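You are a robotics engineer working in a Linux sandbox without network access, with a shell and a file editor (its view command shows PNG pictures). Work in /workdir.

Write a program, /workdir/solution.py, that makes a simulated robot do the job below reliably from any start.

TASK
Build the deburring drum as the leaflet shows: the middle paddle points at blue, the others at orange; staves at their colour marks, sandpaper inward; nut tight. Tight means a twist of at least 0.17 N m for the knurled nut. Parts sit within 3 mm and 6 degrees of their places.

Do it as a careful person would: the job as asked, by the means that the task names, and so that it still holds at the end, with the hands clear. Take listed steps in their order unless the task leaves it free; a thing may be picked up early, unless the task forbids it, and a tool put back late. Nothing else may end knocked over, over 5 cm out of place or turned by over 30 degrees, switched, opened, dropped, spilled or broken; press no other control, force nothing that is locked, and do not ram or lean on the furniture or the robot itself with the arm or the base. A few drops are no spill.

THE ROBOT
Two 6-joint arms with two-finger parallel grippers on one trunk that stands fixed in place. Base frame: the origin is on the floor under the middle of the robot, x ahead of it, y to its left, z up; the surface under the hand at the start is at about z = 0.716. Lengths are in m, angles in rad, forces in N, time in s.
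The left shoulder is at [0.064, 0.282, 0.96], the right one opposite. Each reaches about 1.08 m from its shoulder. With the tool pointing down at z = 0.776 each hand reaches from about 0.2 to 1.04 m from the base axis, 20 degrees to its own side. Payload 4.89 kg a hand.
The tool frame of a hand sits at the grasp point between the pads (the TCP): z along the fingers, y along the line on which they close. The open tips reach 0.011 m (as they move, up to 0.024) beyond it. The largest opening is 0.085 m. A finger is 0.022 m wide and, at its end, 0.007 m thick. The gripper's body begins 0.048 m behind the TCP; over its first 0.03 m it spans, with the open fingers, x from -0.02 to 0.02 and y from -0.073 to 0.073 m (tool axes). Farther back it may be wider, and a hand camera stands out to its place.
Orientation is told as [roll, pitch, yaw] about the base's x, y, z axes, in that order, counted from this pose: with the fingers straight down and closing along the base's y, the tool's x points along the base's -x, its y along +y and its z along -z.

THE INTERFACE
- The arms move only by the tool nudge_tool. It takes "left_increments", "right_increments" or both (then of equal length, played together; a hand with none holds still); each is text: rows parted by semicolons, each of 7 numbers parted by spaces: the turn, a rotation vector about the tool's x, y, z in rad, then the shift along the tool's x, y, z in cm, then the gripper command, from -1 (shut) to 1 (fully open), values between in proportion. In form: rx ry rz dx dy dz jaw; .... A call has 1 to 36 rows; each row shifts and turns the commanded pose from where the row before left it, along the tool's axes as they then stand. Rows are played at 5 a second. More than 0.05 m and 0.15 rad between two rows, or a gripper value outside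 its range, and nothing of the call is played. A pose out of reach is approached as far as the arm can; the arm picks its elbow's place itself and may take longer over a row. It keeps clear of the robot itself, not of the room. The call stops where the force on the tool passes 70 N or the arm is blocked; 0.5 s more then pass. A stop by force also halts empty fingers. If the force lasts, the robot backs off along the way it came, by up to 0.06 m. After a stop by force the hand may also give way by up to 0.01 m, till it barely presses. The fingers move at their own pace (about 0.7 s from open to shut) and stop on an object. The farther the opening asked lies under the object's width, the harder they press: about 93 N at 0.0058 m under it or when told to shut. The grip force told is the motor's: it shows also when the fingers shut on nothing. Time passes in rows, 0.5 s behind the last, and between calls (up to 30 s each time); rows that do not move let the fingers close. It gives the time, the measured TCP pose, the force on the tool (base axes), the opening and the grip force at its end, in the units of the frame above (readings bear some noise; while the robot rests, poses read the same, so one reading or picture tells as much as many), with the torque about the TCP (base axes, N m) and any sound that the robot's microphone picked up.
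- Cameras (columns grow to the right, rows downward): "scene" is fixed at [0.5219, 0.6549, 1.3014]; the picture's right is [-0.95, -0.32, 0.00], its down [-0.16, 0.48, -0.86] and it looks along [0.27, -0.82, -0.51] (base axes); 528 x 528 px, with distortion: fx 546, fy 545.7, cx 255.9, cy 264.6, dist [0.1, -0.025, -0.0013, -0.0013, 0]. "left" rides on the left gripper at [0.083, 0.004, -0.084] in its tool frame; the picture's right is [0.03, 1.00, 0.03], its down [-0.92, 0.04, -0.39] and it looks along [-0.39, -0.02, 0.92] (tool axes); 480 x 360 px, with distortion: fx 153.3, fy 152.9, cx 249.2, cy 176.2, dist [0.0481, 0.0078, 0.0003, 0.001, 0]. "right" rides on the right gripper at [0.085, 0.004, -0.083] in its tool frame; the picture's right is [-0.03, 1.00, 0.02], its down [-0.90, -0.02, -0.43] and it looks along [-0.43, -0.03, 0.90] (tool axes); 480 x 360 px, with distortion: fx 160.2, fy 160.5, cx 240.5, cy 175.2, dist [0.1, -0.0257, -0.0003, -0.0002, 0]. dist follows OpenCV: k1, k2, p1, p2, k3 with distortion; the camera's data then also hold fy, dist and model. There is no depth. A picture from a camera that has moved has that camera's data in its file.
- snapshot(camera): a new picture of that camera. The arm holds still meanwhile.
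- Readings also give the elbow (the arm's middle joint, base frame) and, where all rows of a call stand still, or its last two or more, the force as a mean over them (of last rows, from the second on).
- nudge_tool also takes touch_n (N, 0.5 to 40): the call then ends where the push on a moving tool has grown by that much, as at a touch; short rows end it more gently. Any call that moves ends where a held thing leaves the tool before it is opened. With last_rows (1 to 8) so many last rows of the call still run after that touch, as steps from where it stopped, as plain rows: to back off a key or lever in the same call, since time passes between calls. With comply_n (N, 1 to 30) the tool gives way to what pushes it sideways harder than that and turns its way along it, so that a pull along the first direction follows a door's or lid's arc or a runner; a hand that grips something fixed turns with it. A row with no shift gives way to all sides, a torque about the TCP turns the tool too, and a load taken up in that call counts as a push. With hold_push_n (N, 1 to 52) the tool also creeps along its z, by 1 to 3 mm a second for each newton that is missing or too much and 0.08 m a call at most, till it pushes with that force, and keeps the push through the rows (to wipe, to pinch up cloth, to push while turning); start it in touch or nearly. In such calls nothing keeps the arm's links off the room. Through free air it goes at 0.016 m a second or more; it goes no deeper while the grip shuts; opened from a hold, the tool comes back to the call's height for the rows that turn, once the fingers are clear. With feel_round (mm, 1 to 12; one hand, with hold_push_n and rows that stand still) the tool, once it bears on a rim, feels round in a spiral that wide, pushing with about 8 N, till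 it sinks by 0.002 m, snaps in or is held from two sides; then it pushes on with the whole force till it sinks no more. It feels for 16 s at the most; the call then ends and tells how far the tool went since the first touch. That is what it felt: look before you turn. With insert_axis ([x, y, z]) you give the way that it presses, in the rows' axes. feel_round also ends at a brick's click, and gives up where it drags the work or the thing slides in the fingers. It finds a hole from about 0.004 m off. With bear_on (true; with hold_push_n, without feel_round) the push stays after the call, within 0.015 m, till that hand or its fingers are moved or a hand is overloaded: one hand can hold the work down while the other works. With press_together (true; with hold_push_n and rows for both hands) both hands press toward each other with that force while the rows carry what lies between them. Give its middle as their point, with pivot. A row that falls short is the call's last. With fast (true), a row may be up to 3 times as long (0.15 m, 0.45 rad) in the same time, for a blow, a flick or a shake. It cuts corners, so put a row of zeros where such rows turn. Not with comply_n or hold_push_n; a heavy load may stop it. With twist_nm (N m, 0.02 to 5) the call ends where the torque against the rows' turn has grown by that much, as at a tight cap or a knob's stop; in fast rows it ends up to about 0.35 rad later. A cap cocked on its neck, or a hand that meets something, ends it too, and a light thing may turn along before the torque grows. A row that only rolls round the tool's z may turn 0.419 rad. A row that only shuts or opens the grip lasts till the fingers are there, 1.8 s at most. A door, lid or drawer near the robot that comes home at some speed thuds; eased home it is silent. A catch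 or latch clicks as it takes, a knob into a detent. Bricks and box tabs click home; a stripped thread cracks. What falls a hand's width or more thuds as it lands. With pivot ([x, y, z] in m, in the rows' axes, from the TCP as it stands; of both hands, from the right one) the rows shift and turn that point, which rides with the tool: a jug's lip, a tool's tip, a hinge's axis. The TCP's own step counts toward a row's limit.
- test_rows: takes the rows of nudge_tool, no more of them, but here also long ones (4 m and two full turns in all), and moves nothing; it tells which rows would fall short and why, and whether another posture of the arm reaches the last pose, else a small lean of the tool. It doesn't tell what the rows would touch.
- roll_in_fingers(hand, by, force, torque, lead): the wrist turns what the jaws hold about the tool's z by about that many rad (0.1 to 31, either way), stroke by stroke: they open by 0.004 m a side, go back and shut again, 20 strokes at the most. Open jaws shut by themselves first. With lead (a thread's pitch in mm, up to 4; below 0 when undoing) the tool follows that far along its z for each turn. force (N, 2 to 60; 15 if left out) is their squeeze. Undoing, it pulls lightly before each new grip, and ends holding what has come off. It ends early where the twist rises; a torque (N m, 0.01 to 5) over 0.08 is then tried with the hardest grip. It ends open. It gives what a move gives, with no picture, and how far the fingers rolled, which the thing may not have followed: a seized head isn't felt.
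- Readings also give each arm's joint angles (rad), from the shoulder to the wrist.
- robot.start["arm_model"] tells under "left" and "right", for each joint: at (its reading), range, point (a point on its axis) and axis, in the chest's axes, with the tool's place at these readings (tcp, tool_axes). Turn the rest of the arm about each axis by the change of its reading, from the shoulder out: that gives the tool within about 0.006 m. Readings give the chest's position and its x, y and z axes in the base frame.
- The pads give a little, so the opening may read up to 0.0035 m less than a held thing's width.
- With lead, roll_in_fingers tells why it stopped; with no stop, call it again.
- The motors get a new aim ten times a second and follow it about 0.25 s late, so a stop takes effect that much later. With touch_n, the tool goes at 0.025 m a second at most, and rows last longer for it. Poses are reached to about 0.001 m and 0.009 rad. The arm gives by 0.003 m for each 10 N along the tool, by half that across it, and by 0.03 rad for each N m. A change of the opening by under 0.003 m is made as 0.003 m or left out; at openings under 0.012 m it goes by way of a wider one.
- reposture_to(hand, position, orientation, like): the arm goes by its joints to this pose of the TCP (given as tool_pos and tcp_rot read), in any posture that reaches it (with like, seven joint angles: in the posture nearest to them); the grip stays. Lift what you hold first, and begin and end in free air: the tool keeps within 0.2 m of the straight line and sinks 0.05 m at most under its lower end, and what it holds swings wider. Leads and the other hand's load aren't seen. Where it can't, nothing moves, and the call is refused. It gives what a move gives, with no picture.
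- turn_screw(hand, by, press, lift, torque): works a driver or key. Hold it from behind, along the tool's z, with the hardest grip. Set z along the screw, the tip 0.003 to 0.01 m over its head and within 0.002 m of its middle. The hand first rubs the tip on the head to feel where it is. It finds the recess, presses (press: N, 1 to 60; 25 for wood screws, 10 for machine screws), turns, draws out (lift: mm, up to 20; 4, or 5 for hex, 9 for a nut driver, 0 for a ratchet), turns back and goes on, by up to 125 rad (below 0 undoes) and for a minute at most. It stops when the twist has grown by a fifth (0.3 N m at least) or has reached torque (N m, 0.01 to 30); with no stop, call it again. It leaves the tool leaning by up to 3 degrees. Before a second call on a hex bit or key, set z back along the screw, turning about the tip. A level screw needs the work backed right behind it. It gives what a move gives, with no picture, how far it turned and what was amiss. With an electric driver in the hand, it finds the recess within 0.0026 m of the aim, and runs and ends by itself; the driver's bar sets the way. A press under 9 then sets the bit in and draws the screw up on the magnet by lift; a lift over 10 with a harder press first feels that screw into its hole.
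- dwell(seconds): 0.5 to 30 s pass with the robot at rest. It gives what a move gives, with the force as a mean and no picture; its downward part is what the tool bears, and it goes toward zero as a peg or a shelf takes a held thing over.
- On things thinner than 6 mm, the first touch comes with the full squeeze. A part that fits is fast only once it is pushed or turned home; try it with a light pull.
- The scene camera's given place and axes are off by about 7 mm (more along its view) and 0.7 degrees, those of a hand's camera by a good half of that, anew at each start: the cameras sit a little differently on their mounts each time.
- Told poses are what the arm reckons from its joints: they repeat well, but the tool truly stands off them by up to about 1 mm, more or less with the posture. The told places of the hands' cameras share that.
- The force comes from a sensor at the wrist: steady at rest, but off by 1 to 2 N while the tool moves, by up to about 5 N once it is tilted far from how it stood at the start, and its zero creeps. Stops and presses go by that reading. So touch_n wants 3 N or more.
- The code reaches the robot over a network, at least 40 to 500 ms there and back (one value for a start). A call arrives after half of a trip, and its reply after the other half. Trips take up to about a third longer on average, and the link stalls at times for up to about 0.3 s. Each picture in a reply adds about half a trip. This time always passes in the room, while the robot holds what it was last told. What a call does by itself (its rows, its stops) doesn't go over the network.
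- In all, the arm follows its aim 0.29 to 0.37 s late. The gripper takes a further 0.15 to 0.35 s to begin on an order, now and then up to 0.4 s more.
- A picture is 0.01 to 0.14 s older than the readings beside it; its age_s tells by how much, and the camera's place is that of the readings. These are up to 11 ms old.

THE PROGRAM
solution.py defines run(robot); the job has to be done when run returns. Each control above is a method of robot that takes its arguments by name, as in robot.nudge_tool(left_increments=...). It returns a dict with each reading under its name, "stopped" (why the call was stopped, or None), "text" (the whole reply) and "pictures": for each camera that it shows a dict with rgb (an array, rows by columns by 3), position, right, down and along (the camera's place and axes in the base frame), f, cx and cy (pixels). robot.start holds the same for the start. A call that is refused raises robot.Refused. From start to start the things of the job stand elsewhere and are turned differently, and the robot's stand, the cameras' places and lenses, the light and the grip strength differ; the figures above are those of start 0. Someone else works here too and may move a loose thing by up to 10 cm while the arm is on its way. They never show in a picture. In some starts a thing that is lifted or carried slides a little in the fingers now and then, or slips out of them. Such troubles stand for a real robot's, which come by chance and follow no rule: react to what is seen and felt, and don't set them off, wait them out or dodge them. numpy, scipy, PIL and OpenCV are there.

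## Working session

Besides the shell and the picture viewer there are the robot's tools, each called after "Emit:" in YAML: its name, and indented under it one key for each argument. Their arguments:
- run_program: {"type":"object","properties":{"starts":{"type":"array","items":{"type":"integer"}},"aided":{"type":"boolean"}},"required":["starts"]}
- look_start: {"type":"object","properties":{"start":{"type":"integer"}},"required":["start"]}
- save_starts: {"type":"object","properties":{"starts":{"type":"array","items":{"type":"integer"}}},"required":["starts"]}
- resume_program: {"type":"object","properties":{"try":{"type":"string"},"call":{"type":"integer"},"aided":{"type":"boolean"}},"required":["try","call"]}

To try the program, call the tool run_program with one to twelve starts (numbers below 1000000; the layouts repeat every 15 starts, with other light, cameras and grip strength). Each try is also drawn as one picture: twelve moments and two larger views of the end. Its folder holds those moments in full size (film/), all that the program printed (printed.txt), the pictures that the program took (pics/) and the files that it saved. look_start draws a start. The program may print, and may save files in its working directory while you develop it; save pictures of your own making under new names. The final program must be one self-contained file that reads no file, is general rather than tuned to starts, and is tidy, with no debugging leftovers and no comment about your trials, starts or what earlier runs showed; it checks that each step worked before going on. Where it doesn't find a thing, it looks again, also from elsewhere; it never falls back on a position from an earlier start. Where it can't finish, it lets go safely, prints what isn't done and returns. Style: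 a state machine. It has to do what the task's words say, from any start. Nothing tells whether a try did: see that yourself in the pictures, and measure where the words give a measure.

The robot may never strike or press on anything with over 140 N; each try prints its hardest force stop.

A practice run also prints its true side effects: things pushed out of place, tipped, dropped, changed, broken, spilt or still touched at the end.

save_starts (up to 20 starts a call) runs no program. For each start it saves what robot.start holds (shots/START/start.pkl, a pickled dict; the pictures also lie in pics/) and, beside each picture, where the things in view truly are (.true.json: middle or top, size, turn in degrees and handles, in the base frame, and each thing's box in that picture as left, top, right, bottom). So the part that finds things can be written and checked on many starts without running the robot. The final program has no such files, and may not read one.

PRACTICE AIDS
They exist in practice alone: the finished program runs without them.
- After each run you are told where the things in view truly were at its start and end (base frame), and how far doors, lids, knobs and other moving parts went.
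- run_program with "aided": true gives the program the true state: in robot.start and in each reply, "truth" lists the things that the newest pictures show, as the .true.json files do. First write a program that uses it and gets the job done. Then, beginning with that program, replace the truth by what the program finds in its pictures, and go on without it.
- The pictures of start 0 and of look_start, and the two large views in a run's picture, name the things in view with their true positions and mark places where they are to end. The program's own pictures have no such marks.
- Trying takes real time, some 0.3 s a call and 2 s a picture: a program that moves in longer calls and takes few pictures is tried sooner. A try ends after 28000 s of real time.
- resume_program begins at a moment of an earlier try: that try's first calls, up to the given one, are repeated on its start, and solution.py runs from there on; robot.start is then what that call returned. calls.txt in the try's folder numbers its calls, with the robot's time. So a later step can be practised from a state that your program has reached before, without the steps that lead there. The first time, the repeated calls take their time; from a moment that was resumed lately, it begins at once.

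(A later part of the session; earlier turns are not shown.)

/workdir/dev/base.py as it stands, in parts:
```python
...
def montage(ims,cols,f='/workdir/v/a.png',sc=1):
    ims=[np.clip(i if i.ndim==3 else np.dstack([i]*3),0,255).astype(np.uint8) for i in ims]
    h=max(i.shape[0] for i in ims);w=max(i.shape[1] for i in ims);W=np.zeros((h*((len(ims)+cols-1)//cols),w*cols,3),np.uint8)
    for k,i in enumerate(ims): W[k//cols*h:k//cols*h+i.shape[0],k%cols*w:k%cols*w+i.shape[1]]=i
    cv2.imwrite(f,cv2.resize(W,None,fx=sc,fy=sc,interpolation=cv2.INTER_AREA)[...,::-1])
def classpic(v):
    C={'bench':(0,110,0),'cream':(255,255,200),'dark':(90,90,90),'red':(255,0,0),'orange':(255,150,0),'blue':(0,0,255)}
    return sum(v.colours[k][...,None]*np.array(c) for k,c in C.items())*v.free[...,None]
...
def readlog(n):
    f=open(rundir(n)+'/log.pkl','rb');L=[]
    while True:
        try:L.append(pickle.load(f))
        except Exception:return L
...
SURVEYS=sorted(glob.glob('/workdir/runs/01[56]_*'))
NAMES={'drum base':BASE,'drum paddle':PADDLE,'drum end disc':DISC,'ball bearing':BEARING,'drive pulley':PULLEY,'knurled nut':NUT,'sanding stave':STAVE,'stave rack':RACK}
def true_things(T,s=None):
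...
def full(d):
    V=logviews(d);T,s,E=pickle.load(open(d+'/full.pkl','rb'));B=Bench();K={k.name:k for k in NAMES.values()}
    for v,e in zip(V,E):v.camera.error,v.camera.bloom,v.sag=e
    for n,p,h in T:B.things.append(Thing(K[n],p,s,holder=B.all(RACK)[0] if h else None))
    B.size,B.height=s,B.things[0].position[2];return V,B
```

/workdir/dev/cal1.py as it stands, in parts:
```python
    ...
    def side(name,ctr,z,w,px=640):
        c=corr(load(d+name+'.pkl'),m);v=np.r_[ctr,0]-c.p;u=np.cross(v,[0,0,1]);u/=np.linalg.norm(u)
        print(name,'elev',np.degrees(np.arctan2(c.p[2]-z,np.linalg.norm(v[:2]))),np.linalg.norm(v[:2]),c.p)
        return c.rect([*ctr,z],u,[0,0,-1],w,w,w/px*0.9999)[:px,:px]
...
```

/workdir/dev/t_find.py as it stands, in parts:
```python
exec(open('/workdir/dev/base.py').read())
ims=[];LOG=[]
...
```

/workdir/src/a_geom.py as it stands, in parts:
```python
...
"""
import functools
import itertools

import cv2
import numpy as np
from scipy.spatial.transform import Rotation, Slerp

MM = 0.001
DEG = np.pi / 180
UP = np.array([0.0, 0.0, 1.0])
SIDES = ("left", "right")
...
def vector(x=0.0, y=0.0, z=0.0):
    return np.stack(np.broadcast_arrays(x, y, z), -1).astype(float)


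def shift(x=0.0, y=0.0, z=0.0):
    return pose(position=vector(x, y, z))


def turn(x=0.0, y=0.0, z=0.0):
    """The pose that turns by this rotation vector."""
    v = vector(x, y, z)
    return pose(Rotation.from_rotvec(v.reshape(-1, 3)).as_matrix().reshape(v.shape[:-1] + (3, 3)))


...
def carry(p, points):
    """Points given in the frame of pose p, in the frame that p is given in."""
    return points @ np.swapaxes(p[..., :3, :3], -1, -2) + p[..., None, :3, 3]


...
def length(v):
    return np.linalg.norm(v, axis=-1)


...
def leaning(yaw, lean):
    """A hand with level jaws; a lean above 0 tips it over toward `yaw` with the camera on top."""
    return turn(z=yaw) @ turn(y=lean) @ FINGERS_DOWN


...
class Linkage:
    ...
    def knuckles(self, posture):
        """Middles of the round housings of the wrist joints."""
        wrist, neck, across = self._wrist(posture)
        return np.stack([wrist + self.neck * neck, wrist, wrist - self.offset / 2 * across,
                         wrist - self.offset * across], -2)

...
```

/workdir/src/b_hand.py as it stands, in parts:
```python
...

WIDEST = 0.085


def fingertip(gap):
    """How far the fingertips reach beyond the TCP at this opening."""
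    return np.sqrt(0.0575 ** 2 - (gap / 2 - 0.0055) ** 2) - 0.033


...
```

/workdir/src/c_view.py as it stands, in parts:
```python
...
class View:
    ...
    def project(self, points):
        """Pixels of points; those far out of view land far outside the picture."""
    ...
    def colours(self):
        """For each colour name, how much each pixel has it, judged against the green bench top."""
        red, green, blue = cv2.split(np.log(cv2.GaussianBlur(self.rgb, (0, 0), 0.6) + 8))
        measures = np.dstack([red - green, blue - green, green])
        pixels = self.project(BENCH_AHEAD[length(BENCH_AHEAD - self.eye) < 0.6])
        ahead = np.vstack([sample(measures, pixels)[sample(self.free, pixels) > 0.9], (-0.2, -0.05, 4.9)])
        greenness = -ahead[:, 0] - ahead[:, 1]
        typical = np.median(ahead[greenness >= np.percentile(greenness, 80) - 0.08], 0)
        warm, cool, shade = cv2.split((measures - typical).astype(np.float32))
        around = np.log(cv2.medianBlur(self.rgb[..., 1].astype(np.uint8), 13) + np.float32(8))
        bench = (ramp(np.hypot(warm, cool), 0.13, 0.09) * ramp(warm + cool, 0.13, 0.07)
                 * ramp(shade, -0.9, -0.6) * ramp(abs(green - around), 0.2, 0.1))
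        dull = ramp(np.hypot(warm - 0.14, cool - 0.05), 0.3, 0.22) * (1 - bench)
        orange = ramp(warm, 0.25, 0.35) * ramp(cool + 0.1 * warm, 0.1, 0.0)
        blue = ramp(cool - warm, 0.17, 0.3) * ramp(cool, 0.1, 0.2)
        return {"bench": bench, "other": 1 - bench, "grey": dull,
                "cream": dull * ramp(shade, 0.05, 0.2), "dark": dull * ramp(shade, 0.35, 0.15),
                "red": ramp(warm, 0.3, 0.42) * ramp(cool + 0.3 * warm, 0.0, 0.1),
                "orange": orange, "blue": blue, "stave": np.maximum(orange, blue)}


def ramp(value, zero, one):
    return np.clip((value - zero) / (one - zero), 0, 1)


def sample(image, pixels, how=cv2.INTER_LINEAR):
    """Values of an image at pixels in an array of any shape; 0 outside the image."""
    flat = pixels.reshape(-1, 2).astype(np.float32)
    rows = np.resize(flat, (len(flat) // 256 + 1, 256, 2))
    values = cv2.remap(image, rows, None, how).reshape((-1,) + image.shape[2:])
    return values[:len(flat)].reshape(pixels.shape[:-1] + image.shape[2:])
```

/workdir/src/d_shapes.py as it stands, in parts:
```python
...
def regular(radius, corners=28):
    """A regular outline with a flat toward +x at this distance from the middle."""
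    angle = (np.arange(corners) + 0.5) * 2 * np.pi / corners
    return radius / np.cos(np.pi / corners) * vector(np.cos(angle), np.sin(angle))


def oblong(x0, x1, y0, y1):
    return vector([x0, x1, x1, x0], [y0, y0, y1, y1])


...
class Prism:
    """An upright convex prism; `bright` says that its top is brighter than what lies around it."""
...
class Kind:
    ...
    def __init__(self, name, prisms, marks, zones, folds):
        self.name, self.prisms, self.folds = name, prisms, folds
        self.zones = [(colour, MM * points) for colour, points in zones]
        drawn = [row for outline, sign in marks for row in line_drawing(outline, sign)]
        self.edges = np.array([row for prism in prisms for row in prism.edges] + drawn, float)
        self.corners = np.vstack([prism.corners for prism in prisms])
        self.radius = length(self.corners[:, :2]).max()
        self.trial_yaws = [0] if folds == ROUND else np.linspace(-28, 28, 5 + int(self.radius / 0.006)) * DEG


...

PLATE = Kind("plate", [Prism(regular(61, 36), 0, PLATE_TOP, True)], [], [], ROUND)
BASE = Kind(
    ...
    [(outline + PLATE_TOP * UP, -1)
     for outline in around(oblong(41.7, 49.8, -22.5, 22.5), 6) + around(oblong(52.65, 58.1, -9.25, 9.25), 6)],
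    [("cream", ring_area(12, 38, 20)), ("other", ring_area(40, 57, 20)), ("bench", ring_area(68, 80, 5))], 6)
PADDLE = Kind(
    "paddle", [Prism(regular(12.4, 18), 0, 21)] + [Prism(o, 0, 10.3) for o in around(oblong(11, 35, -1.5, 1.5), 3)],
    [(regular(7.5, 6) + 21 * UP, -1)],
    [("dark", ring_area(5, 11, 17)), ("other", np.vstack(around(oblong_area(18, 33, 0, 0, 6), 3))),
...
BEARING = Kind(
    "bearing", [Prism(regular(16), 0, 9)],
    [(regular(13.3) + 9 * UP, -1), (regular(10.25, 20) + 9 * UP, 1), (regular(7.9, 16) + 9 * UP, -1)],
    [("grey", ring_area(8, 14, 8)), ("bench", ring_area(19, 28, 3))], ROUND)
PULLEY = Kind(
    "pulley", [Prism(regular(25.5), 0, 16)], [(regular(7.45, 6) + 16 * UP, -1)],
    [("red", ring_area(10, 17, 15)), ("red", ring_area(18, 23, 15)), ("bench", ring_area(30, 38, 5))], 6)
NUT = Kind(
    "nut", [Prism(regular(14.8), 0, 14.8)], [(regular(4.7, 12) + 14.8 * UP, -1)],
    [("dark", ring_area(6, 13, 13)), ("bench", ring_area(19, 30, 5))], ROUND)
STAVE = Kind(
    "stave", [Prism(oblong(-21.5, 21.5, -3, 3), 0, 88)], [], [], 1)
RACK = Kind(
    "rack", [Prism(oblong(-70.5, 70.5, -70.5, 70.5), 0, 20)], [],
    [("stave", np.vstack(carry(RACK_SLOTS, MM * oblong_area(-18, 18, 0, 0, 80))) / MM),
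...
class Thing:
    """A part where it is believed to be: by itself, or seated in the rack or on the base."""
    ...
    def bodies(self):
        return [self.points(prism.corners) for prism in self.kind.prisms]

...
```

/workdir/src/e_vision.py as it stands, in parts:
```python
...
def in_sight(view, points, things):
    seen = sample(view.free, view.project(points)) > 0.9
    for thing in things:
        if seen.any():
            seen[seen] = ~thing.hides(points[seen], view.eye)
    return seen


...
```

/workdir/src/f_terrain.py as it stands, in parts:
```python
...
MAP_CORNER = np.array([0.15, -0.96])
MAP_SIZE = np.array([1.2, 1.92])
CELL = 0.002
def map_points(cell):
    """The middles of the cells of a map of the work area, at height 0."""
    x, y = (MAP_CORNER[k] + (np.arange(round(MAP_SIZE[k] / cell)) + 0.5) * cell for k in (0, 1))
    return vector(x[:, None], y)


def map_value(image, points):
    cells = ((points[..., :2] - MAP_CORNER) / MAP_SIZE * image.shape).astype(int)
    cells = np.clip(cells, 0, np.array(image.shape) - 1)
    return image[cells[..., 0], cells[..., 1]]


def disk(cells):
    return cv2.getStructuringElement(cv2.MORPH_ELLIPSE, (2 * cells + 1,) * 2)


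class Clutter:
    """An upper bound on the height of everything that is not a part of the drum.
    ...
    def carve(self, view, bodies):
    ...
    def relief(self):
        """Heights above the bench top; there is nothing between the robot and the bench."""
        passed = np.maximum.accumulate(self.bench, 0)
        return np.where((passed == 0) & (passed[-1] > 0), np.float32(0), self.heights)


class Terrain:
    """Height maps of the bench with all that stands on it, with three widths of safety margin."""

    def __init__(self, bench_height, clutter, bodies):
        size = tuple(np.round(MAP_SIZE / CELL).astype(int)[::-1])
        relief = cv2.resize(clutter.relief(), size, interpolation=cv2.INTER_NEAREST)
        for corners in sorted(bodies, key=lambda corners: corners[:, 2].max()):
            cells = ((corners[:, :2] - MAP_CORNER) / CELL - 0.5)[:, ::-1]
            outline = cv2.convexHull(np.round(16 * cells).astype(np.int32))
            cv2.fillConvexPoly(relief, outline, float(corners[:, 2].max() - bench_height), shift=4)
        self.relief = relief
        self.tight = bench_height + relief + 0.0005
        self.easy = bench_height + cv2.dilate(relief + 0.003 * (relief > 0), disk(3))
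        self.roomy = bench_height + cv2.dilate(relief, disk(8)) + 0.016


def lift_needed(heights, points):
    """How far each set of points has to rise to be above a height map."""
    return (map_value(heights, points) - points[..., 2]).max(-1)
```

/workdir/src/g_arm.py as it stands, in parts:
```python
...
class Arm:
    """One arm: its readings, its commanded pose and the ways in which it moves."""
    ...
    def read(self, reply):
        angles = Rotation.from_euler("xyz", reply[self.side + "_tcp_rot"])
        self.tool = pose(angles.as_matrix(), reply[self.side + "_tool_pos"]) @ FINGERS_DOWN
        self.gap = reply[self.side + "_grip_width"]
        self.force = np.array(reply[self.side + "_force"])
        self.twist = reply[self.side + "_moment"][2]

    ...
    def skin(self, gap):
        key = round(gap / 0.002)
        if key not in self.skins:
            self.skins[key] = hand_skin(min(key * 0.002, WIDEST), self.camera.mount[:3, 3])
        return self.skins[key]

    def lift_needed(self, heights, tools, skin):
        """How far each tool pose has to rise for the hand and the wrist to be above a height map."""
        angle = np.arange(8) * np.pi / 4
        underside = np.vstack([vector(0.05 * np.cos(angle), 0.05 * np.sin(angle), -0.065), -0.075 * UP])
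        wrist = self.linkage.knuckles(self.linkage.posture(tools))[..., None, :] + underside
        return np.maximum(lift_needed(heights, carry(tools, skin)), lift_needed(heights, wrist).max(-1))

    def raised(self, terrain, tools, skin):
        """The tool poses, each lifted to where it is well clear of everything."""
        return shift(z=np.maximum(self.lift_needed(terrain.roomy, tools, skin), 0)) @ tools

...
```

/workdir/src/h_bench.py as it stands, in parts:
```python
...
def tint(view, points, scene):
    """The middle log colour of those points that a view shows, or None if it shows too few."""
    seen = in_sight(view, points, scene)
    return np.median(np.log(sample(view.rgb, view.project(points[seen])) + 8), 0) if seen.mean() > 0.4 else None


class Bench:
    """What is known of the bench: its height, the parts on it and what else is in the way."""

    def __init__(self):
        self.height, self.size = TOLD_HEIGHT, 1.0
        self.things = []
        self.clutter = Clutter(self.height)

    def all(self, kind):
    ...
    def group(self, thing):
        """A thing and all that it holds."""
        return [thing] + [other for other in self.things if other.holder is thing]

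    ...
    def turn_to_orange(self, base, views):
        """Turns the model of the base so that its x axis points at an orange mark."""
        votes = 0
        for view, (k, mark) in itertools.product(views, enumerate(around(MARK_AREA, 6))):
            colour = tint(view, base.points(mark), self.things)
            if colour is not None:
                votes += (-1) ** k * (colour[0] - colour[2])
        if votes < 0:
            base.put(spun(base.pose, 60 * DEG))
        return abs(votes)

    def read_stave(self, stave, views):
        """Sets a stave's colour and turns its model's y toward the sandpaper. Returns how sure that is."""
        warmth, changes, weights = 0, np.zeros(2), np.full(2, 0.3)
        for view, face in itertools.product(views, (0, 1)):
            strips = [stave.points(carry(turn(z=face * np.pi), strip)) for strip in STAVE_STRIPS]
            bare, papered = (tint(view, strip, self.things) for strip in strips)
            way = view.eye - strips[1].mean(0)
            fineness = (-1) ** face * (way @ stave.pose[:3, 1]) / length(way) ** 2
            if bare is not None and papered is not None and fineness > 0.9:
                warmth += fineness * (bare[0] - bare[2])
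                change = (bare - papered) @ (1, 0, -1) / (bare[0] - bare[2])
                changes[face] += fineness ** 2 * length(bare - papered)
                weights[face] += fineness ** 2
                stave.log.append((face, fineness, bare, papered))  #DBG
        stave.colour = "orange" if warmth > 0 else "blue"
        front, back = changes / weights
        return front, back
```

View /workdir/v/a.png

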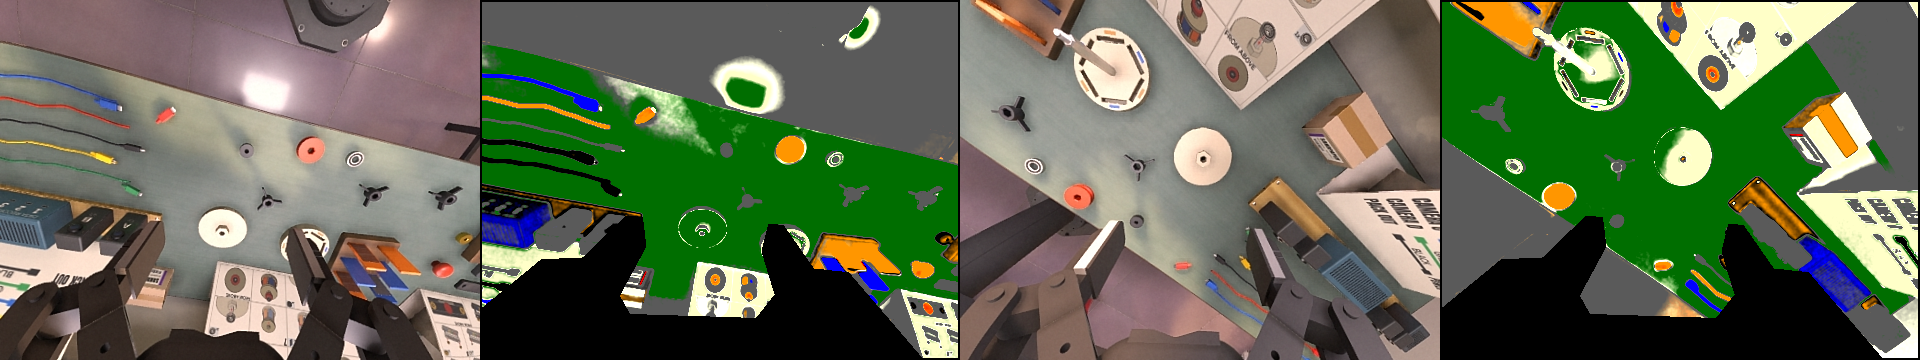

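```bash
cd /workdir && export OMP_NUM_THREADS=1 OPENBLAS_NUM_THREADS=1 && cat dev/e4.py dev/lib2.py | head -40 && python - <<'E'
def sub(p,*pairs):
    s=open(p).read()
    for a,b in zip(pairs[::2],pairs[1::2]):
        assert a in s,(p,a); s=s.replace(a,b)
    open(p,'w').write(s)
open('/workdir/dev/ed.py','w').write('''def sub(p,*pairs):
    p='/workdir/src/'+p+'.py';s=open(p).read()
    for a,b in zip(pairs[::2],pairs[1::2]):
        if isinstance(a,tuple):
            i=s.index(a[0]);j=s.index(a[1],i) if a[1] else len(s);s=s[:i]+b+s[j:]
        else:
            assert a in s,(p,a); s=s.replace(a,b)
    open(p,'w').write(s)
''')
exec(open('/workdir/dev/ed.py').read())
sub('c_view',
 ("        bench = (ramp","def ramp"),'''        bench = (ramp(np.hypot(warm, cool), 0.13, 0.09) * ramp(warm + cool, 0.13, 0.07) * ramp(shade, -0.9, -0.6)
                 * ramp(self.rgb.max(2), 240, 225) * ramp(abs(green - around), 0.2, 0.1))
        dull = ramp(np.hypot(warm - 0.14, cool - 0.05), 0.3, 0.22) * (1 - bench)
        reddish, bluish = ramp(warm, 0.27, 0.4), ramp(cool - warm, 0.17, 0.3) * ramp(cool, 0.1, 0.2)
        return {"bench": bench, "other": 1 - bench, "grey": dull,
                "cream": dull * ramp(shade, 0.05, 0.2), "dark": dull * ramp(shade, 0.35, 0.15),
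                "red": reddish, "stave": np.maximum(reddish, bluish)}


''')
sub('d_shapes',"regular(61, 36)","regular(61.2, 36)","oblong(41.7, 49.8, -22.5, 22.5)","oblong(42.0, 49.7, -22.7, 22.7)",
 "oblong(11, 35, -1.5, 1.5)","oblong(11, 35.1, -1.7, 1.7)","regular(7.5, 6)","regular(7.3, 6)",
 "Prism(regular(16), 0, 9)","Prism(regular(15.8), 0, 9)","regular(13.3)","regular(13.45)","regular(10.25, 20)","regular(9.9, 20)","regular(7.9, 16)","regular(7.4, 16)",
 "regular(7.45, 6)","regular(7.2, 6)","Prism(regular(14.8), 0, 14.8)","Prism(regular(14.7), 0, 14.8)","regular(4.7, 12)","regular(4.4, 12)",
 "oblong(-21.5, 21.5, -3, 3)","oblong(-21.4, 21.4, -2.85, 2.85)","oblong(-70.5, 70.5, -70.5, 70.5)","oblong(-70, 70, -70, 70)",
 "        self.trial_yaws","        self.symmetries = turn(z=np.arange(folds) * 2 * np.pi / folds)\n        self.trial_yaws")
sub('h_bench',("        warmth, changes, weights",None),'''        warmth = sureness = 0
        for view, face in itertools.product(views, (1, -1)):
            strips = [stave.points(strip * (1, face, 1)) for strip in STAVE_STRIPS]
            end, middle = (tint(view, strip, self.things) for strip in strips)
            way = view.eye - strips[1].mean(0)
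            fineness = face * (way @ stave.pose[:3, 1]) / length(way) ** 2
            if end is not None and middle is not None and fineness > 0.9 and abs(end) > 0.3:
                warmth += fineness * end
                sureness += fineness * face * np.clip((0.65 - middle / end) / 0.25, -1, 1)
        stave.colour = "orange" if warmth > 0 else "blue"
        if sureness < 0:
            stave.local = stave.local @ turn(z=np.pi)
        return abs(sureness)
''',
 ('    """The middle log colour','class Bench'),'''    """How much redder than blue a view shows the points, or None if it shows too few of them."""
    seen = in_sight(view, points, scene)
    if seen.mean() < 0.5:
        return None
    return np.median(np.log(sample(view.rgb, view.project(points[seen])) + 8) @ (1, 0, -1))


''',
 ("            colour = tint(view, base","        if votes < 0"),"            votes += (-1) ** k * (tint(view, base.points(mark), self.things) or 0)\n")
sub('f_terrain',("class Terrain:","def lift_needed"),'''class Terrain:
    """Height maps of the bench.

    `parts` and `clutter` hold what stands on it; `easy` and `roomy` hold both, with a narrow and a wide margin.
    """

    def __init__(self, bench_height, clutter, bodies):
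        size = tuple(np.round(MAP_SIZE / CELL).astype(int)[::-1])
        others = cv2.resize(clutter.relief(), size, interpolation=cv2.INTER_NEAREST)
        parts = np.zeros_like(others)
        for corners in sorted(bodies, key=lambda corners: corners[:, 2].max()):
            cells = ((corners[:, :2] - MAP_CORNER) / CELL - 0.5)[:, ::-1]
            outline = cv2.convexHull(np.round(16 * cells).astype(np.int32))
            cv2.fillConvexPoly(parts, outline, float(corners[:, 2].max() - bench_height), shift=4)
        self.height, self.relief = bench_height, np.maximum(parts, others)
        self.parts = bench_height + cv2.dilate(parts, disk(1)) + 0.0005
        self.clutter = bench_height + others
        self.easy = bench_height + cv2.dilate(self.relief, disk(3))
        self.roomy = bench_height + cv2.dilate(self.relief, disk(8)) + 0.016


''')
sub('a_geom',"import functools\nimport itertools\n","import dataclasses\nimport enum\nimport functools\nimport itertools\n","from scipy.spatial.t","from scipy.optimize import linear_sum_assignment\nfrom scipy.spatial.t")
sub('b_hand',"WIDEST = 0.085\n","WIDEST = 0.085\nHALF_PAD = 0.011\n")
E
cat > src/i_plan.py <<'E'


# ---------------------------------------------------------------- planning

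@dataclasses.dataclass(eq=False)
class Seat:
    """A place for a part: a pose on a holder at its middle size, or on the bench if there is no holder.

    `depth` is how far above the seat the part first meets what guides it in.
    """
    kind: Kind
    local: np.ndarray
    holder: Thing = None
    depth: float = 0.0
    colour: str = None
    name: str = ""
    part: Thing = None

    @property
    def pose(self):
        return self.local if self.holder is None else self.holder.seat(self.local)


SLOT_DEPTH = (PLATE_TOP - SLOT_FLOOR) * MM


def leaflet(base):
    """The steps of the leaflet in their order, each as the seats that it fills."""
    def on_spindle(kind, height, name, yaw=0):
        return [Seat(kind, shift(z=height * MM) @ turn(z=yaw * DEG), base, (SPINDLE_TOP - height) * MM, name=name)]

    def in_slots(colour, first):
        slot = shift(SLOT_RADIUS * MM, 0, SLOT_FLOOR * MM) @ turn(z=90 * DEG)
        return [Seat(STAVE, turn(z=yaw * DEG) @ slot, base, SLOT_DEPTH, colour, colour + " stave")
                for yaw in range(first, 360, 120)]

    return [on_spindle(PADDLE, 20, "lower paddle"), on_spindle(PADDLE, 41, "middle paddle", yaw=60),
            on_spindle(PADDLE, 62, "upper paddle"), in_slots("orange", 0), in_slots("blue", 60),
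            on_spindle(DISC, 85.2, "end disc"), on_spindle(BEARING, 112.7, "bearing"),
            on_spindle(PULLEY, 122, "pulley"), on_spindle(NUT, 138, "nut")]


@dataclasses.dataclass(eq=False)
class Grasp:
    """The hand's pose in the frame of a part, the part's width there, and what speaks against it."""
    tool: np.ndarray
    width: float
    cost: float


def pinch(yaw, lean, low, width, offset=None):
    """A grasp round a part's z axis, with the pads' lowest corner at height `low`.

    That corner lies on the axis, unless `offset` tells where the middle of the fingertips does.
    """
    hand = leaning(0, lean * DEG)
    middle, corner = carry(hand, vector([0, -np.sign(lean) * HALF_PAD], 0, fingertip(width)))
    along = offset if offset is not None else (middle - corner)[0] * min(abs(lean) / 35, 1)
    tool = turn(z=yaw * DEG) @ shift(along - middle[0], 0, low - corner[2]) @ hand
    return Grasp(tool, width, (lean / (60 if lean > 0 else 35)) ** 2)


@functools.lru_cache(maxsize=None)
def grasps(kind, size):
    """The ways to take a part of this kind that is standing."""
    mm = size * MM
    if kind is STAVE:
        return [pinch(yaw, side * lean, 70.5 * mm, 6 * mm, offset * MM) for yaw in (0, 180) for side in (1, -1)
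                for lean, offset in ((20, 2), (25, 3), (30, 0), (38, -3), (46, -7))]
    if kind is PADDLE:
        return [pinch(yaw, lean, (8.5 if abs(lean) > 30 else 12.5) * mm, 25.4 * mm)
                for yaw in (0, 60) for lean in (0, 20, -20, 35, -35, -42, 45, 52, 58, 64)]
    yaws, low, width = {BASE: ((30,), 108 * mm, 12 * mm), DISC: ((30,), 15.5 * mm, 28.4 * mm),
                        BEARING: ((0,), 1.8 * MM, 31.8 * mm), PULLEY: ((0, 20, 40), 2 * MM, 51 * mm),
                        NUT: ((0,), 4 * MM, 29.6 * mm)}[kind]
    return [pinch(yaw, lean, low, width) for yaw in yaws for lean in (0, 15, -15, 30, -30, 45, -40)]


def reach_cost(arm, tools):
    """What speaks against the arm's posture at each of the tool poses."""
    posture = arm.linkage.posture(tools)
    slack = arm.linkage.slack(posture)
    cost = (2 * np.exp(-abs(slack) / 0.012) + 0.2 * posture[..., 4] ** 2
            + ramp(abs(posture[..., 5]), arm.linkage.most_roll - 0.3, arm.linkage.most_roll))
    return np.where(slack > 0, cost, np.inf)


def pose_costs(arm, terrain, tools, gap, rise):
    """What speaks against each of the tool poses, from which the hand has to rise straight."""
    cost = np.maximum(reach_cost(arm, tools), reach_cost(arm, shift(z=rise) @ tools))
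    near = np.isfinite(cost)
    if near.any():
        points = arm.hull(tools[near], arm.skin(gap))
        parts, clutter, easy = (lift_needed(heights, points)
                                for heights in (terrain.parts, terrain.clutter, terrain.easy))
        risk = 1.0 * (easy > 0) + (clutter > 0) * (2 + 200 * clutter)
        cost[near] += np.where((parts > 0) | (clutter > 0.04), np.inf, risk)
    return cost


@dataclasses.dataclass(eq=False)
class Move:
    """One part taken to one seat; `taken` and `left` are the part's symmetries at the two ends."""
    cost: float
    arm: Arm = None
    thing: Thing = None
    seat: Seat = None
    grasp: Grasp = None
    taken: np.ndarray = None
    left: np.ndarray = None


def cheapest(moves):
    return min(moves, key=lambda move: move.cost, default=Move(np.inf))


GAP_TO_TAKE, GAP_TO_LEAVE = 0.014, 0.008
OUT_OF_REACH, RELAY = 50, 2.5


class Planner:
    """Chooses the arm, the grasp and the seat for the next part."""

    def __init__(self, bench, arms):
        self.bench, self.arms = bench, arms
        self.area = cv2.convexHull(np.float32(np.vstack(bench.bodies())[:, :2]))

    def ends(self, thing, where, terrain, gap, rise):
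        """Costs of holding a thing at a pose, by arm, grasp and symmetry."""
        ways = grasps(thing.kind, thing.size)
        tools = where @ thing.kind.symmetries @ np.array([grasp.tool for grasp in ways])[:, None]
        return np.array([pose_costs(arm, terrain, tools, ways[0].width + gap, rise) for arm in self.arms])

    def takes(self, thing):
        terrain = self.bench.terrain(self.bench.group(thing))
        costs = self.ends(thing, thing.pose, terrain, GAP_TO_TAKE, 0.05)
        return costs + np.array([grasp.cost for grasp in grasps(thing.kind, thing.size)])[:, None]

    def leaves(self, thing, seat, terrain):
        rise = 0.1 if thing.kind is STAVE else seat.depth + 0.025
        costs = self.ends(thing, seat.pose, terrain, GAP_TO_LEAVE, rise)
        if thing.kind is NUT and seat.holder:
            costs[:, 1:] = np.inf
        return costs

    def joined(self, thing, seat, takes, leaves):
        total = takes.min(2) + leaves.min(2)
        best = np.unravel_index(total.argmin(), total.shape)
        taken, left = thing.kind.symmetries[[takes[best].argmin(), leaves[best].argmin()]]
        return Move(total[best], self.arms[best[0]], thing, seat, grasps(thing.kind, thing.size)[best[1]], taken, left)

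    def matched(self, takes, seats):
        """The direct moves that together fill the seats best; `takes` holds the loose things' costs."""
        terrain, example = self.bench.terrain(takes if len(takes) == 1 else ()), next(iter(takes))
        leaves = [self.leaves(example, seat, terrain) for seat in seats]
        moves = [[self.joined(thing, seat, takes[thing], costs) if thing.colour == seat.colour else Move(np.inf)
                  for seat, costs in zip(seats, leaves)] for thing in takes]
        pairs = linear_sum_assignment([[min(move.cost, OUT_OF_REACH) for move in row] for row in moves])
        return [moves[row][column] for row, column in zip(*pairs)]

    def free_spots(self, thing, terrain, margin):
        """Places among the parts where the bench has room for a thing, and how much room is left."""
        free = (terrain.relief == 0) & (cv2.resize(self.bench.clutter.bench, terrain.relief.shape[::-1]) > 0)
        room = CELL * cv2.distanceTransform(np.uint8(free), cv2.DIST_L2, 5) - thing.size * thing.kind.radius
        spots = map_points(0.015).reshape(-1, 3) + self.bench.height * UP
        spots = spots[map_value(room, spots) > margin]
        spots = spots[[cv2.pointPolygonTest(self.area, tuple(spot[:2]), True) > 0.015 for spot in spots]]
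        return spots, map_value(room, spots)

    def relay(self, thing, takes, seat):
        """The move to a place on the bench from which a new grasp gets the thing to its seat."""
        terrain = self.bench.terrain([thing])
        spots, room = self.free_spots(thing, terrain, 0.01)
        far = np.max([length((spots - arm.linkage.root)[:, :2]) for arm in self.arms], 0)
        order = np.argsort(np.maximum(far, 0.84) - np.minimum(room, 0.05) + 0.05 * length(spots - thing.position))
        leaves, moves = self.leaves(thing, seat, terrain), []
        for spot, share in itertools.product(spots[order[:18:3]], (0, 0.25)):
            stop = Seat(thing.kind, shift(*spot) @ turn(z=share * 2 * np.pi / thing.kind.folds))
            there = self.ends(thing, stop.pose, terrain, GAP_TO_TAKE, 0.05)
            moves.append(self.joined(thing, stop, takes, there))
            onward = self.joined(thing, seat, there, leaves)
            moves[-1].cost += RELAY + onward.cost + onward.grasp.cost
        return cheapest(moves)

    def next_move(self, seats):
        """The best move toward filling these seats, which belong to one step."""
        takes = {thing: self.takes(thing) for thing in self.bench.all(seats[0].kind)
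                 if thing.holder is not seats[0].holder and thing.colour == seats[0].colour}
        move = cheapest(self.matched(takes, seats))
        if move.cost > RELAY + 1.5 and seats[0].kind is not STAVE:
            thing = min(takes, key=lambda thing: takes[thing].min())
            move = cheapest([move, self.relay(thing, takes[thing], seats[0])])
        return move

    def base_move(self, base, seats):
        """The move that draws the base to where the staves and the nut can be put on, if that is worth it."""
        takes = {stave: self.takes(stave) for stave in self.bench.all(STAVE) if stave.holder is not base}
        slots = [seat for seat in seats if seat.kind is STAVE]
        home, terrain = base.pose, self.bench.terrain(self.bench.group(base))

        def outlook(spot):
            base.put(pose(home[:3, :3], spot))
            nut = self.leaves(Thing(NUT, home, base.size), leaflet(base)[-1][0], terrain).min()
            costs = [nut] + [move.cost for move in (self.matched(takes, slots) if takes and slots else ())]
            base.put(home)
            return np.minimum(costs, OUT_OF_REACH).sum()

        now, lifts, moves = outlook(base.position), self.takes(base), []
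        spots, room = self.free_spots(base, terrain, 0.008)
        near = np.argsort(length(spots - base.position))[:160]
        for index in near[::len(near) // 50 + 1] if now > 1.3 * len(slots) + 2 else ():
            site = Seat(BASE, pose(home[:3, :3], spots[index]))
            same_turn = lifts + self.leaves(base, site, terrain)
            moves.append(self.joined(base, site, same_turn / 2, same_turn / 2))
            moves[-1].cost += (RELAY + outlook(spots[index]) + 25 * length(spots[index] - base.position)
                               + ramp(room[index], 0.02, 0.008))
        return cheapest([move for move in moves if move.cost < now])
E
python - <<'E'
exec(open('/workdir/dev/ed.py').read())
sub('g_arm',("    def lift_needed(self","    def raised"),'''    def hull(self, tools, skin):
        """Points on the hand and under the wrist, for each tool pose."""
        underside = np.vstack([regular(0.046, 8) - 0.065 * UP, -0.075 * UP])
        wrist = self.linkage.knuckles(self.linkage.posture(tools))[:, :, None] + underside
        return np.concatenate([carry(tools, skin), wrist.reshape(len(tools), -1, 3)], 1)

    def lift_needed(self, heights, tools, skin):
        return lift_needed(heights, self.hull(tools, skin))

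''')
E
cat > dev/t_plan.py <<'E'
exec(open('/workdir/dev/base.py').read())
import types
def lean(g): 
    z=g.tool[:3,2];return round(np.sign(g.tool[2,0])*np.arccos(min(1,-z[2]))/DEG)
for d in [SURVEYS[int(k)] for k in sys.argv[1:]] or SURVEYS:
    V,B=full(d);t0=time.time();rob=types.SimpleNamespace(start=readlog(d)[0][2]);arms=[Arm(rob,s) for s in SIDES]
    B.clutter=Clutter(B.height)
    for v in V:B.clutter.carve(v,B.bodies())
    for s in B.all(STAVE):B.read_stave(s,V)
    P=Planner(B,arms);base=B.things[0];steps=leaflet(base);line=d[-2:];moved=0
    for n in range(25):
        todo=[[s for s in st if not s.part] for st in steps];todo=[t for t in todo if t]
        if not todo:break
        m=P.next_move(todo[0])
        if (m.cost==np.inf or todo[0][0].kind is STAVE) and not moved:
            moved=1;b=P.base_move(base,sum(todo,[]))
            if b.cost<np.inf:m=b
        if m.cost==np.inf:line+=' FAIL '+todo[0][0].name;break
        line+=' %s%s%+d:%.1f'%(m.thing.kind.name[-4:-2] if m.seat.holder else m.thing.kind.name.upper()+'(%.0f)'%(100*length(m.seat.pose[:3,3]-m.thing.position)),m.arm.side[0].upper(),lean(m.grasp),m.cost)
        m.thing.put(m.seat.local,m.seat.holder);m.seat.part=m.thing
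    print(line,'%.0fs'%(time.time()-t0))
E
sed -i 's/r=B.read_stave(t,V);line.*/r=B.read_stave(t,V);line+=" %s %.1f%s"%(t.colour[0],r,"" if u.pose[:3,1]@t.pose[:3,1]>0 else "WRONG")/; s/^    print(line,.%.1f %.1fs.*/    l0=line[:line.index("err")]/; s/^    line=.    .$/    line=l0/; s/;np.save.*//' dev/t_find.py; rm runs/01[56]*/cal.pkl; python dev/t_find.py; python dev/t_plan.py
```

```text
def st(A,tag):
    o=A.snap(tag);g=lambda n:(truth(o,n) or [dict(yaw=None,foot_top_z=None,centre=None)])[0]
    print('ST',tag,'nut',g('knurled nut')['yaw'],g('knurled nut')['foot_top_z'],'base',g('drum base')['yaw'],g('drum base')['centre'],'pul',g('drive pulley')['yaw'],'disc',g('drum end disc')['yaw'],'tool',A.mp,np.degrees(ang(A.mR)[0]).round(1),A.w,A.F,A.M,A.o['time'],(A.o['stopped'] or '')[:150],A.o.get('heard'))
    return g('knurled nut')
def run(robot):
    A=mk(robot,'right');A.jaw=-1;n=st(A,'a')
    o=A.rows([[0]*6+[-1]]*6,hold_push_n=25,bear_on=True);st(A,'p')
    for j in range(14):
        o=A.rows([[0]*6+[-1]]*5+[[0,0,.04,0,0,0,-1]]*5+[[0]*6+[-1]]*3,hold_push_n=25 if j<9 else 40,bear_on=True);st(A,'u%d'%j)
    print(o['text'])
    print(' '*3000)
def tr(A,p,R,zmin=0,tag=''):
    K=A.K;q0=K.posture(pose(A.R,A.p));q1=K.posture(pose(R,p))
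    assert K.slack(q1)>0,(q1,K.slack(q1))
    T=K.tool(np.linspace(q0,q1,100));n=int(max(length(np.diff(T[:,:3,3],axis=0)).max()/.04,length(rotvec(inverse(T[:-1])@T[1:])).max()/.13)*100)+2
    T=K.tool(np.linspace(q0,q1,n));T[:,2,3]=np.maximum(T[:,2,3],zmin);d=inverse(T[:-1])@T[1:]
    print('min z',T[:,2,3].min(),K.slack(K.posture(T)).min())
    rows=[[*rotvec(x),*(100*x[:3,3]),A.jaw] for x in d]
    while rows: A.rows(rows[:36]);rows=rows[36:]
    A.say('tr '+tag)
def mk(robot,h):
    A=Arm(robot,h);K=Linkage.__new__(Linkage);sg=1 if h=='left' else -1
    K.__dict__.update(root=np.array([.06,.42*sg,.96]),span=.817,offset=-sg*.134,neck=.1,hand=.2421,most_roll=3.054);A.K=K;A.jaw=A.w/.085*2-1;return A
offs=[(0,0),(1,0),(-1,0),(0,1),(0,-1),(1,1),(1,-1),(-1,1),(-1,-1),(2,0),(-2,0),(0,2),(0,-2)]
def seat(A,t,tol=.003,F=5):
    for o in offs:
        d=np.r_[o,0]*1e-3
        if any(o): A.move(A.p+UP*.003);A.move(np.r_[(t+d)[:2],A.p[2]])
        A.move(t+d-UP*.004,touch_n=F,step=.003);h=A.mp[2]-t[2]
        print('TRY',o,'high',round(h*1e3,1),(A.mp-t)[:2]*1e3,A.F,A.M)
        if h<tol:return True
20 29  o 8.5 o 7.7 b 9.1 o 4.8 b 9.7 b 4.9
21 40  o 10.7 o 6.1 b 3.3 o 3.9 b 3.8 b 4.5
22 37 nut+2  b 3.4 o 3.4 o 2.5 o 1.4 b 1.2 b 0.7
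23 46  o 9.4 b 6.6 o 4.7 o 5.1 b 4.9 b 5.6
24 36  b 6.5 b 2.0 o 4.5 o 2.7 o 1.6 b 1.6
25 29  b 2.7 o 6.2 b 5.0 b 3.2 o 2.4 o 3.2
26 47  o 4.7 o 3.5 b 4.5 b 3.2 b 3.0 o 1.4
27 42 lley+1  o 7.7 b 5.4 b 4.3 o 5.0 o 4.2 b 3.2
28 37  o 11.5 b 10.1 o 10.2 b 9.6 b 9.1 o 7.2
29 41 lley+1  b 9.7 o 10.4 b 7.9 b 7.2 o 7.9 o 2.7
30 31  o 7.7 b 7.4 o 6.5 o 2.6 b 4.6 b 4.1
31 46  b 9.4 o 12.9 o 8.0 b 7.8 b 5.5 o 5.1
34 35  o 6.4 b 5.2 o 4.1 b 2.8 b 3.6 o 3.9
20 ddL+35:0.4 ddL+35:0.5 ddL+35:0.5 BASE(7)L+15:8.4 taL+38:0.5 taL+38:0.6 taL+46:0.8 taL+38:0.5 taL+38:0.5 taL+38:1.0 diR-30:0.8 riR+30:0.3 llL+15:0.1 NUT(35)R+0:2.6 nL+0:0.1 7s
21 ddL+45:0.7 ddR+35:0.4 ddR+35:0.4 taL+30:0.3 taR+38:0.6 taL+38:0.6 taL+30:0.3 taL+38:0.5 taR+38:0.6 diR+0:0.0 riR+0:0.0 llR+0:0.0 nR+0:0.0 3s
22 ddR+52:0.9 ddR+35:0.4 ddR+35:0.4 taL+25:0.2 taR+30:0.3 taR+30:0.4 taR+25:0.2 taL+25:0.2 taR+30:0.4 diR+0:0.0 riR+0:0.0 llR+0:0.0 nR+0:0.0 3s
23 ddL+35:0.4 ddL+35:0.4 ddL+35:0.4 BASE(6)L+15:9.4 taL+46:0.8 taL+38:0.8 taL+46:0.8 taL+38:0.5 taL+38:0.5 taL+25:1.4 diR+30:0.4 riR+45:1.5 llL+0:0.0 NUT(18)R+0:2.5 nL+0:0.0 8s
24 ddR+35:0.4 ddR+35:0.4 ddR+20:0.2 BASE(6)R+0:9.7 taR+46:0.8 taR+25:1.2 taR+25:1.2 taR+38:0.5 taR+46:0.7 taR+25:1.2 diR+0:0.0 riR+0:0.0 llR+0:0.0 nR+0:0.0 7s
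25 ddL+35:0.4 ddL+35:0.4 ddR+35:0.4 BASE(6)L-15:10.4 taL+46:0.8 taL+46:0.8 taL-38:1.3 taL+46:0.8 taR+46:0.8 taL+25:1.6 diR-15:0.4 riL+15:0.1 llL+15:0.1 nL+0:1.8 7s
26 ddL+35:0.4 ddL+35:0.4 ddL+35:0.4 taL-38:1.2 taL+25:1.4 taR+46:1.9 taL+46:0.8 taL+38:0.9 taL-30:1.8 diR+15:0.1 riR+15:0.1 llR+15:0.1 nL+0:0.1 2s
27 ddL+35:0.4 ddL+35:0.4 ddL+35:0.4 BASE(2)L+0:7.6 taL+38:0.5 taL+38:0.6 taL-38:1.3 taL+38:0.6 taL+38:0.6 taL-30:1.8 diL+15:0.1 riL+0:0.0 llL+0:0.0 NUT(13)R+0:2.5 nL+0:0.0 9s
28 ddR+35:0.4 ddR+35:0.4 ddR+35:0.4 taR+38:0.7 taL+38:0.7 taL+38:0.8 taL+38:0.5 taR+38:1.1 taR+25:2.3 diR+0:0.0 riR+0:0.0 llR+0:0.0 nR+0:0.0 2s
29 ddR+35:0.4 ddR+35:0.4 ddR+35:0.4 taR+38:0.6 taR+46:2.3 taL-38:3.2 taR-30:1.8 taL+25:2.9 FAIL blue stave 6s
30 ddR+35:0.4 ddR+35:0.5 ddR+35:0.4 taL-38:1.3 taL-38:1.3 taL+46:1.5 taL+46:0.8 taL+46:1.3 taR+30:1.5 diR+15:0.1 riL+30:0.3 llR+45:1.7 nR+0:0.2 2s
31 ddR+35:0.4 ddR+35:0.5 ddL+35:0.7 BASE(9)R+15:25.4 taL+25:2.2 taL+25:2.5 taL+25:9.6 taL+30:2.3 taL+38:2.7 taL-38:3.3 diR+0:0.0 riL+0:0.0 llR+0:0.0 nR+0:0.0 7s
34 ddL+45:0.6 ddL+35:0.4 ddL+35:0.4 taL+38:0.6 taL+38:0.6 taL-38:1.2 taL+38:0.6 taL+38:0.6 taL-30:1.8 diL+15:0.1 riL+0:0.1 llL+30:0.3 nL+0:0.1 2s
```

```bash
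cd /workdir && export OMP_NUM_THREADS=1 OPENBLAS_NUM_THREADS=1 && cat >> dev/base.py <<'E'
def relief_pic(T):
    r=T.relief[150:560,230:730][::-1,::-1];return cv2.applyColorMap(np.uint8(np.sqrt(np.clip(r/.25,0,1))*255),cv2.COLORMAP_TURBO)[...,::-1]
E
python -c "
exec(open('/workdir/dev/base.py').read())
ims=[]
for k in (9,11):
    V,B=full(SURVEYS[k]);B.clutter=Clutter(B.height)
    for v in V:B.clutter.carve(v,B.bodies())
    ims+=[relief_pic(B.terrain()),V[2].raw,classpic(V[2]) if 0 else V[2].colours['bench']*V[2].free*255,V[7].raw]
montage(ims,4)
"
```

```text
(no output)
```

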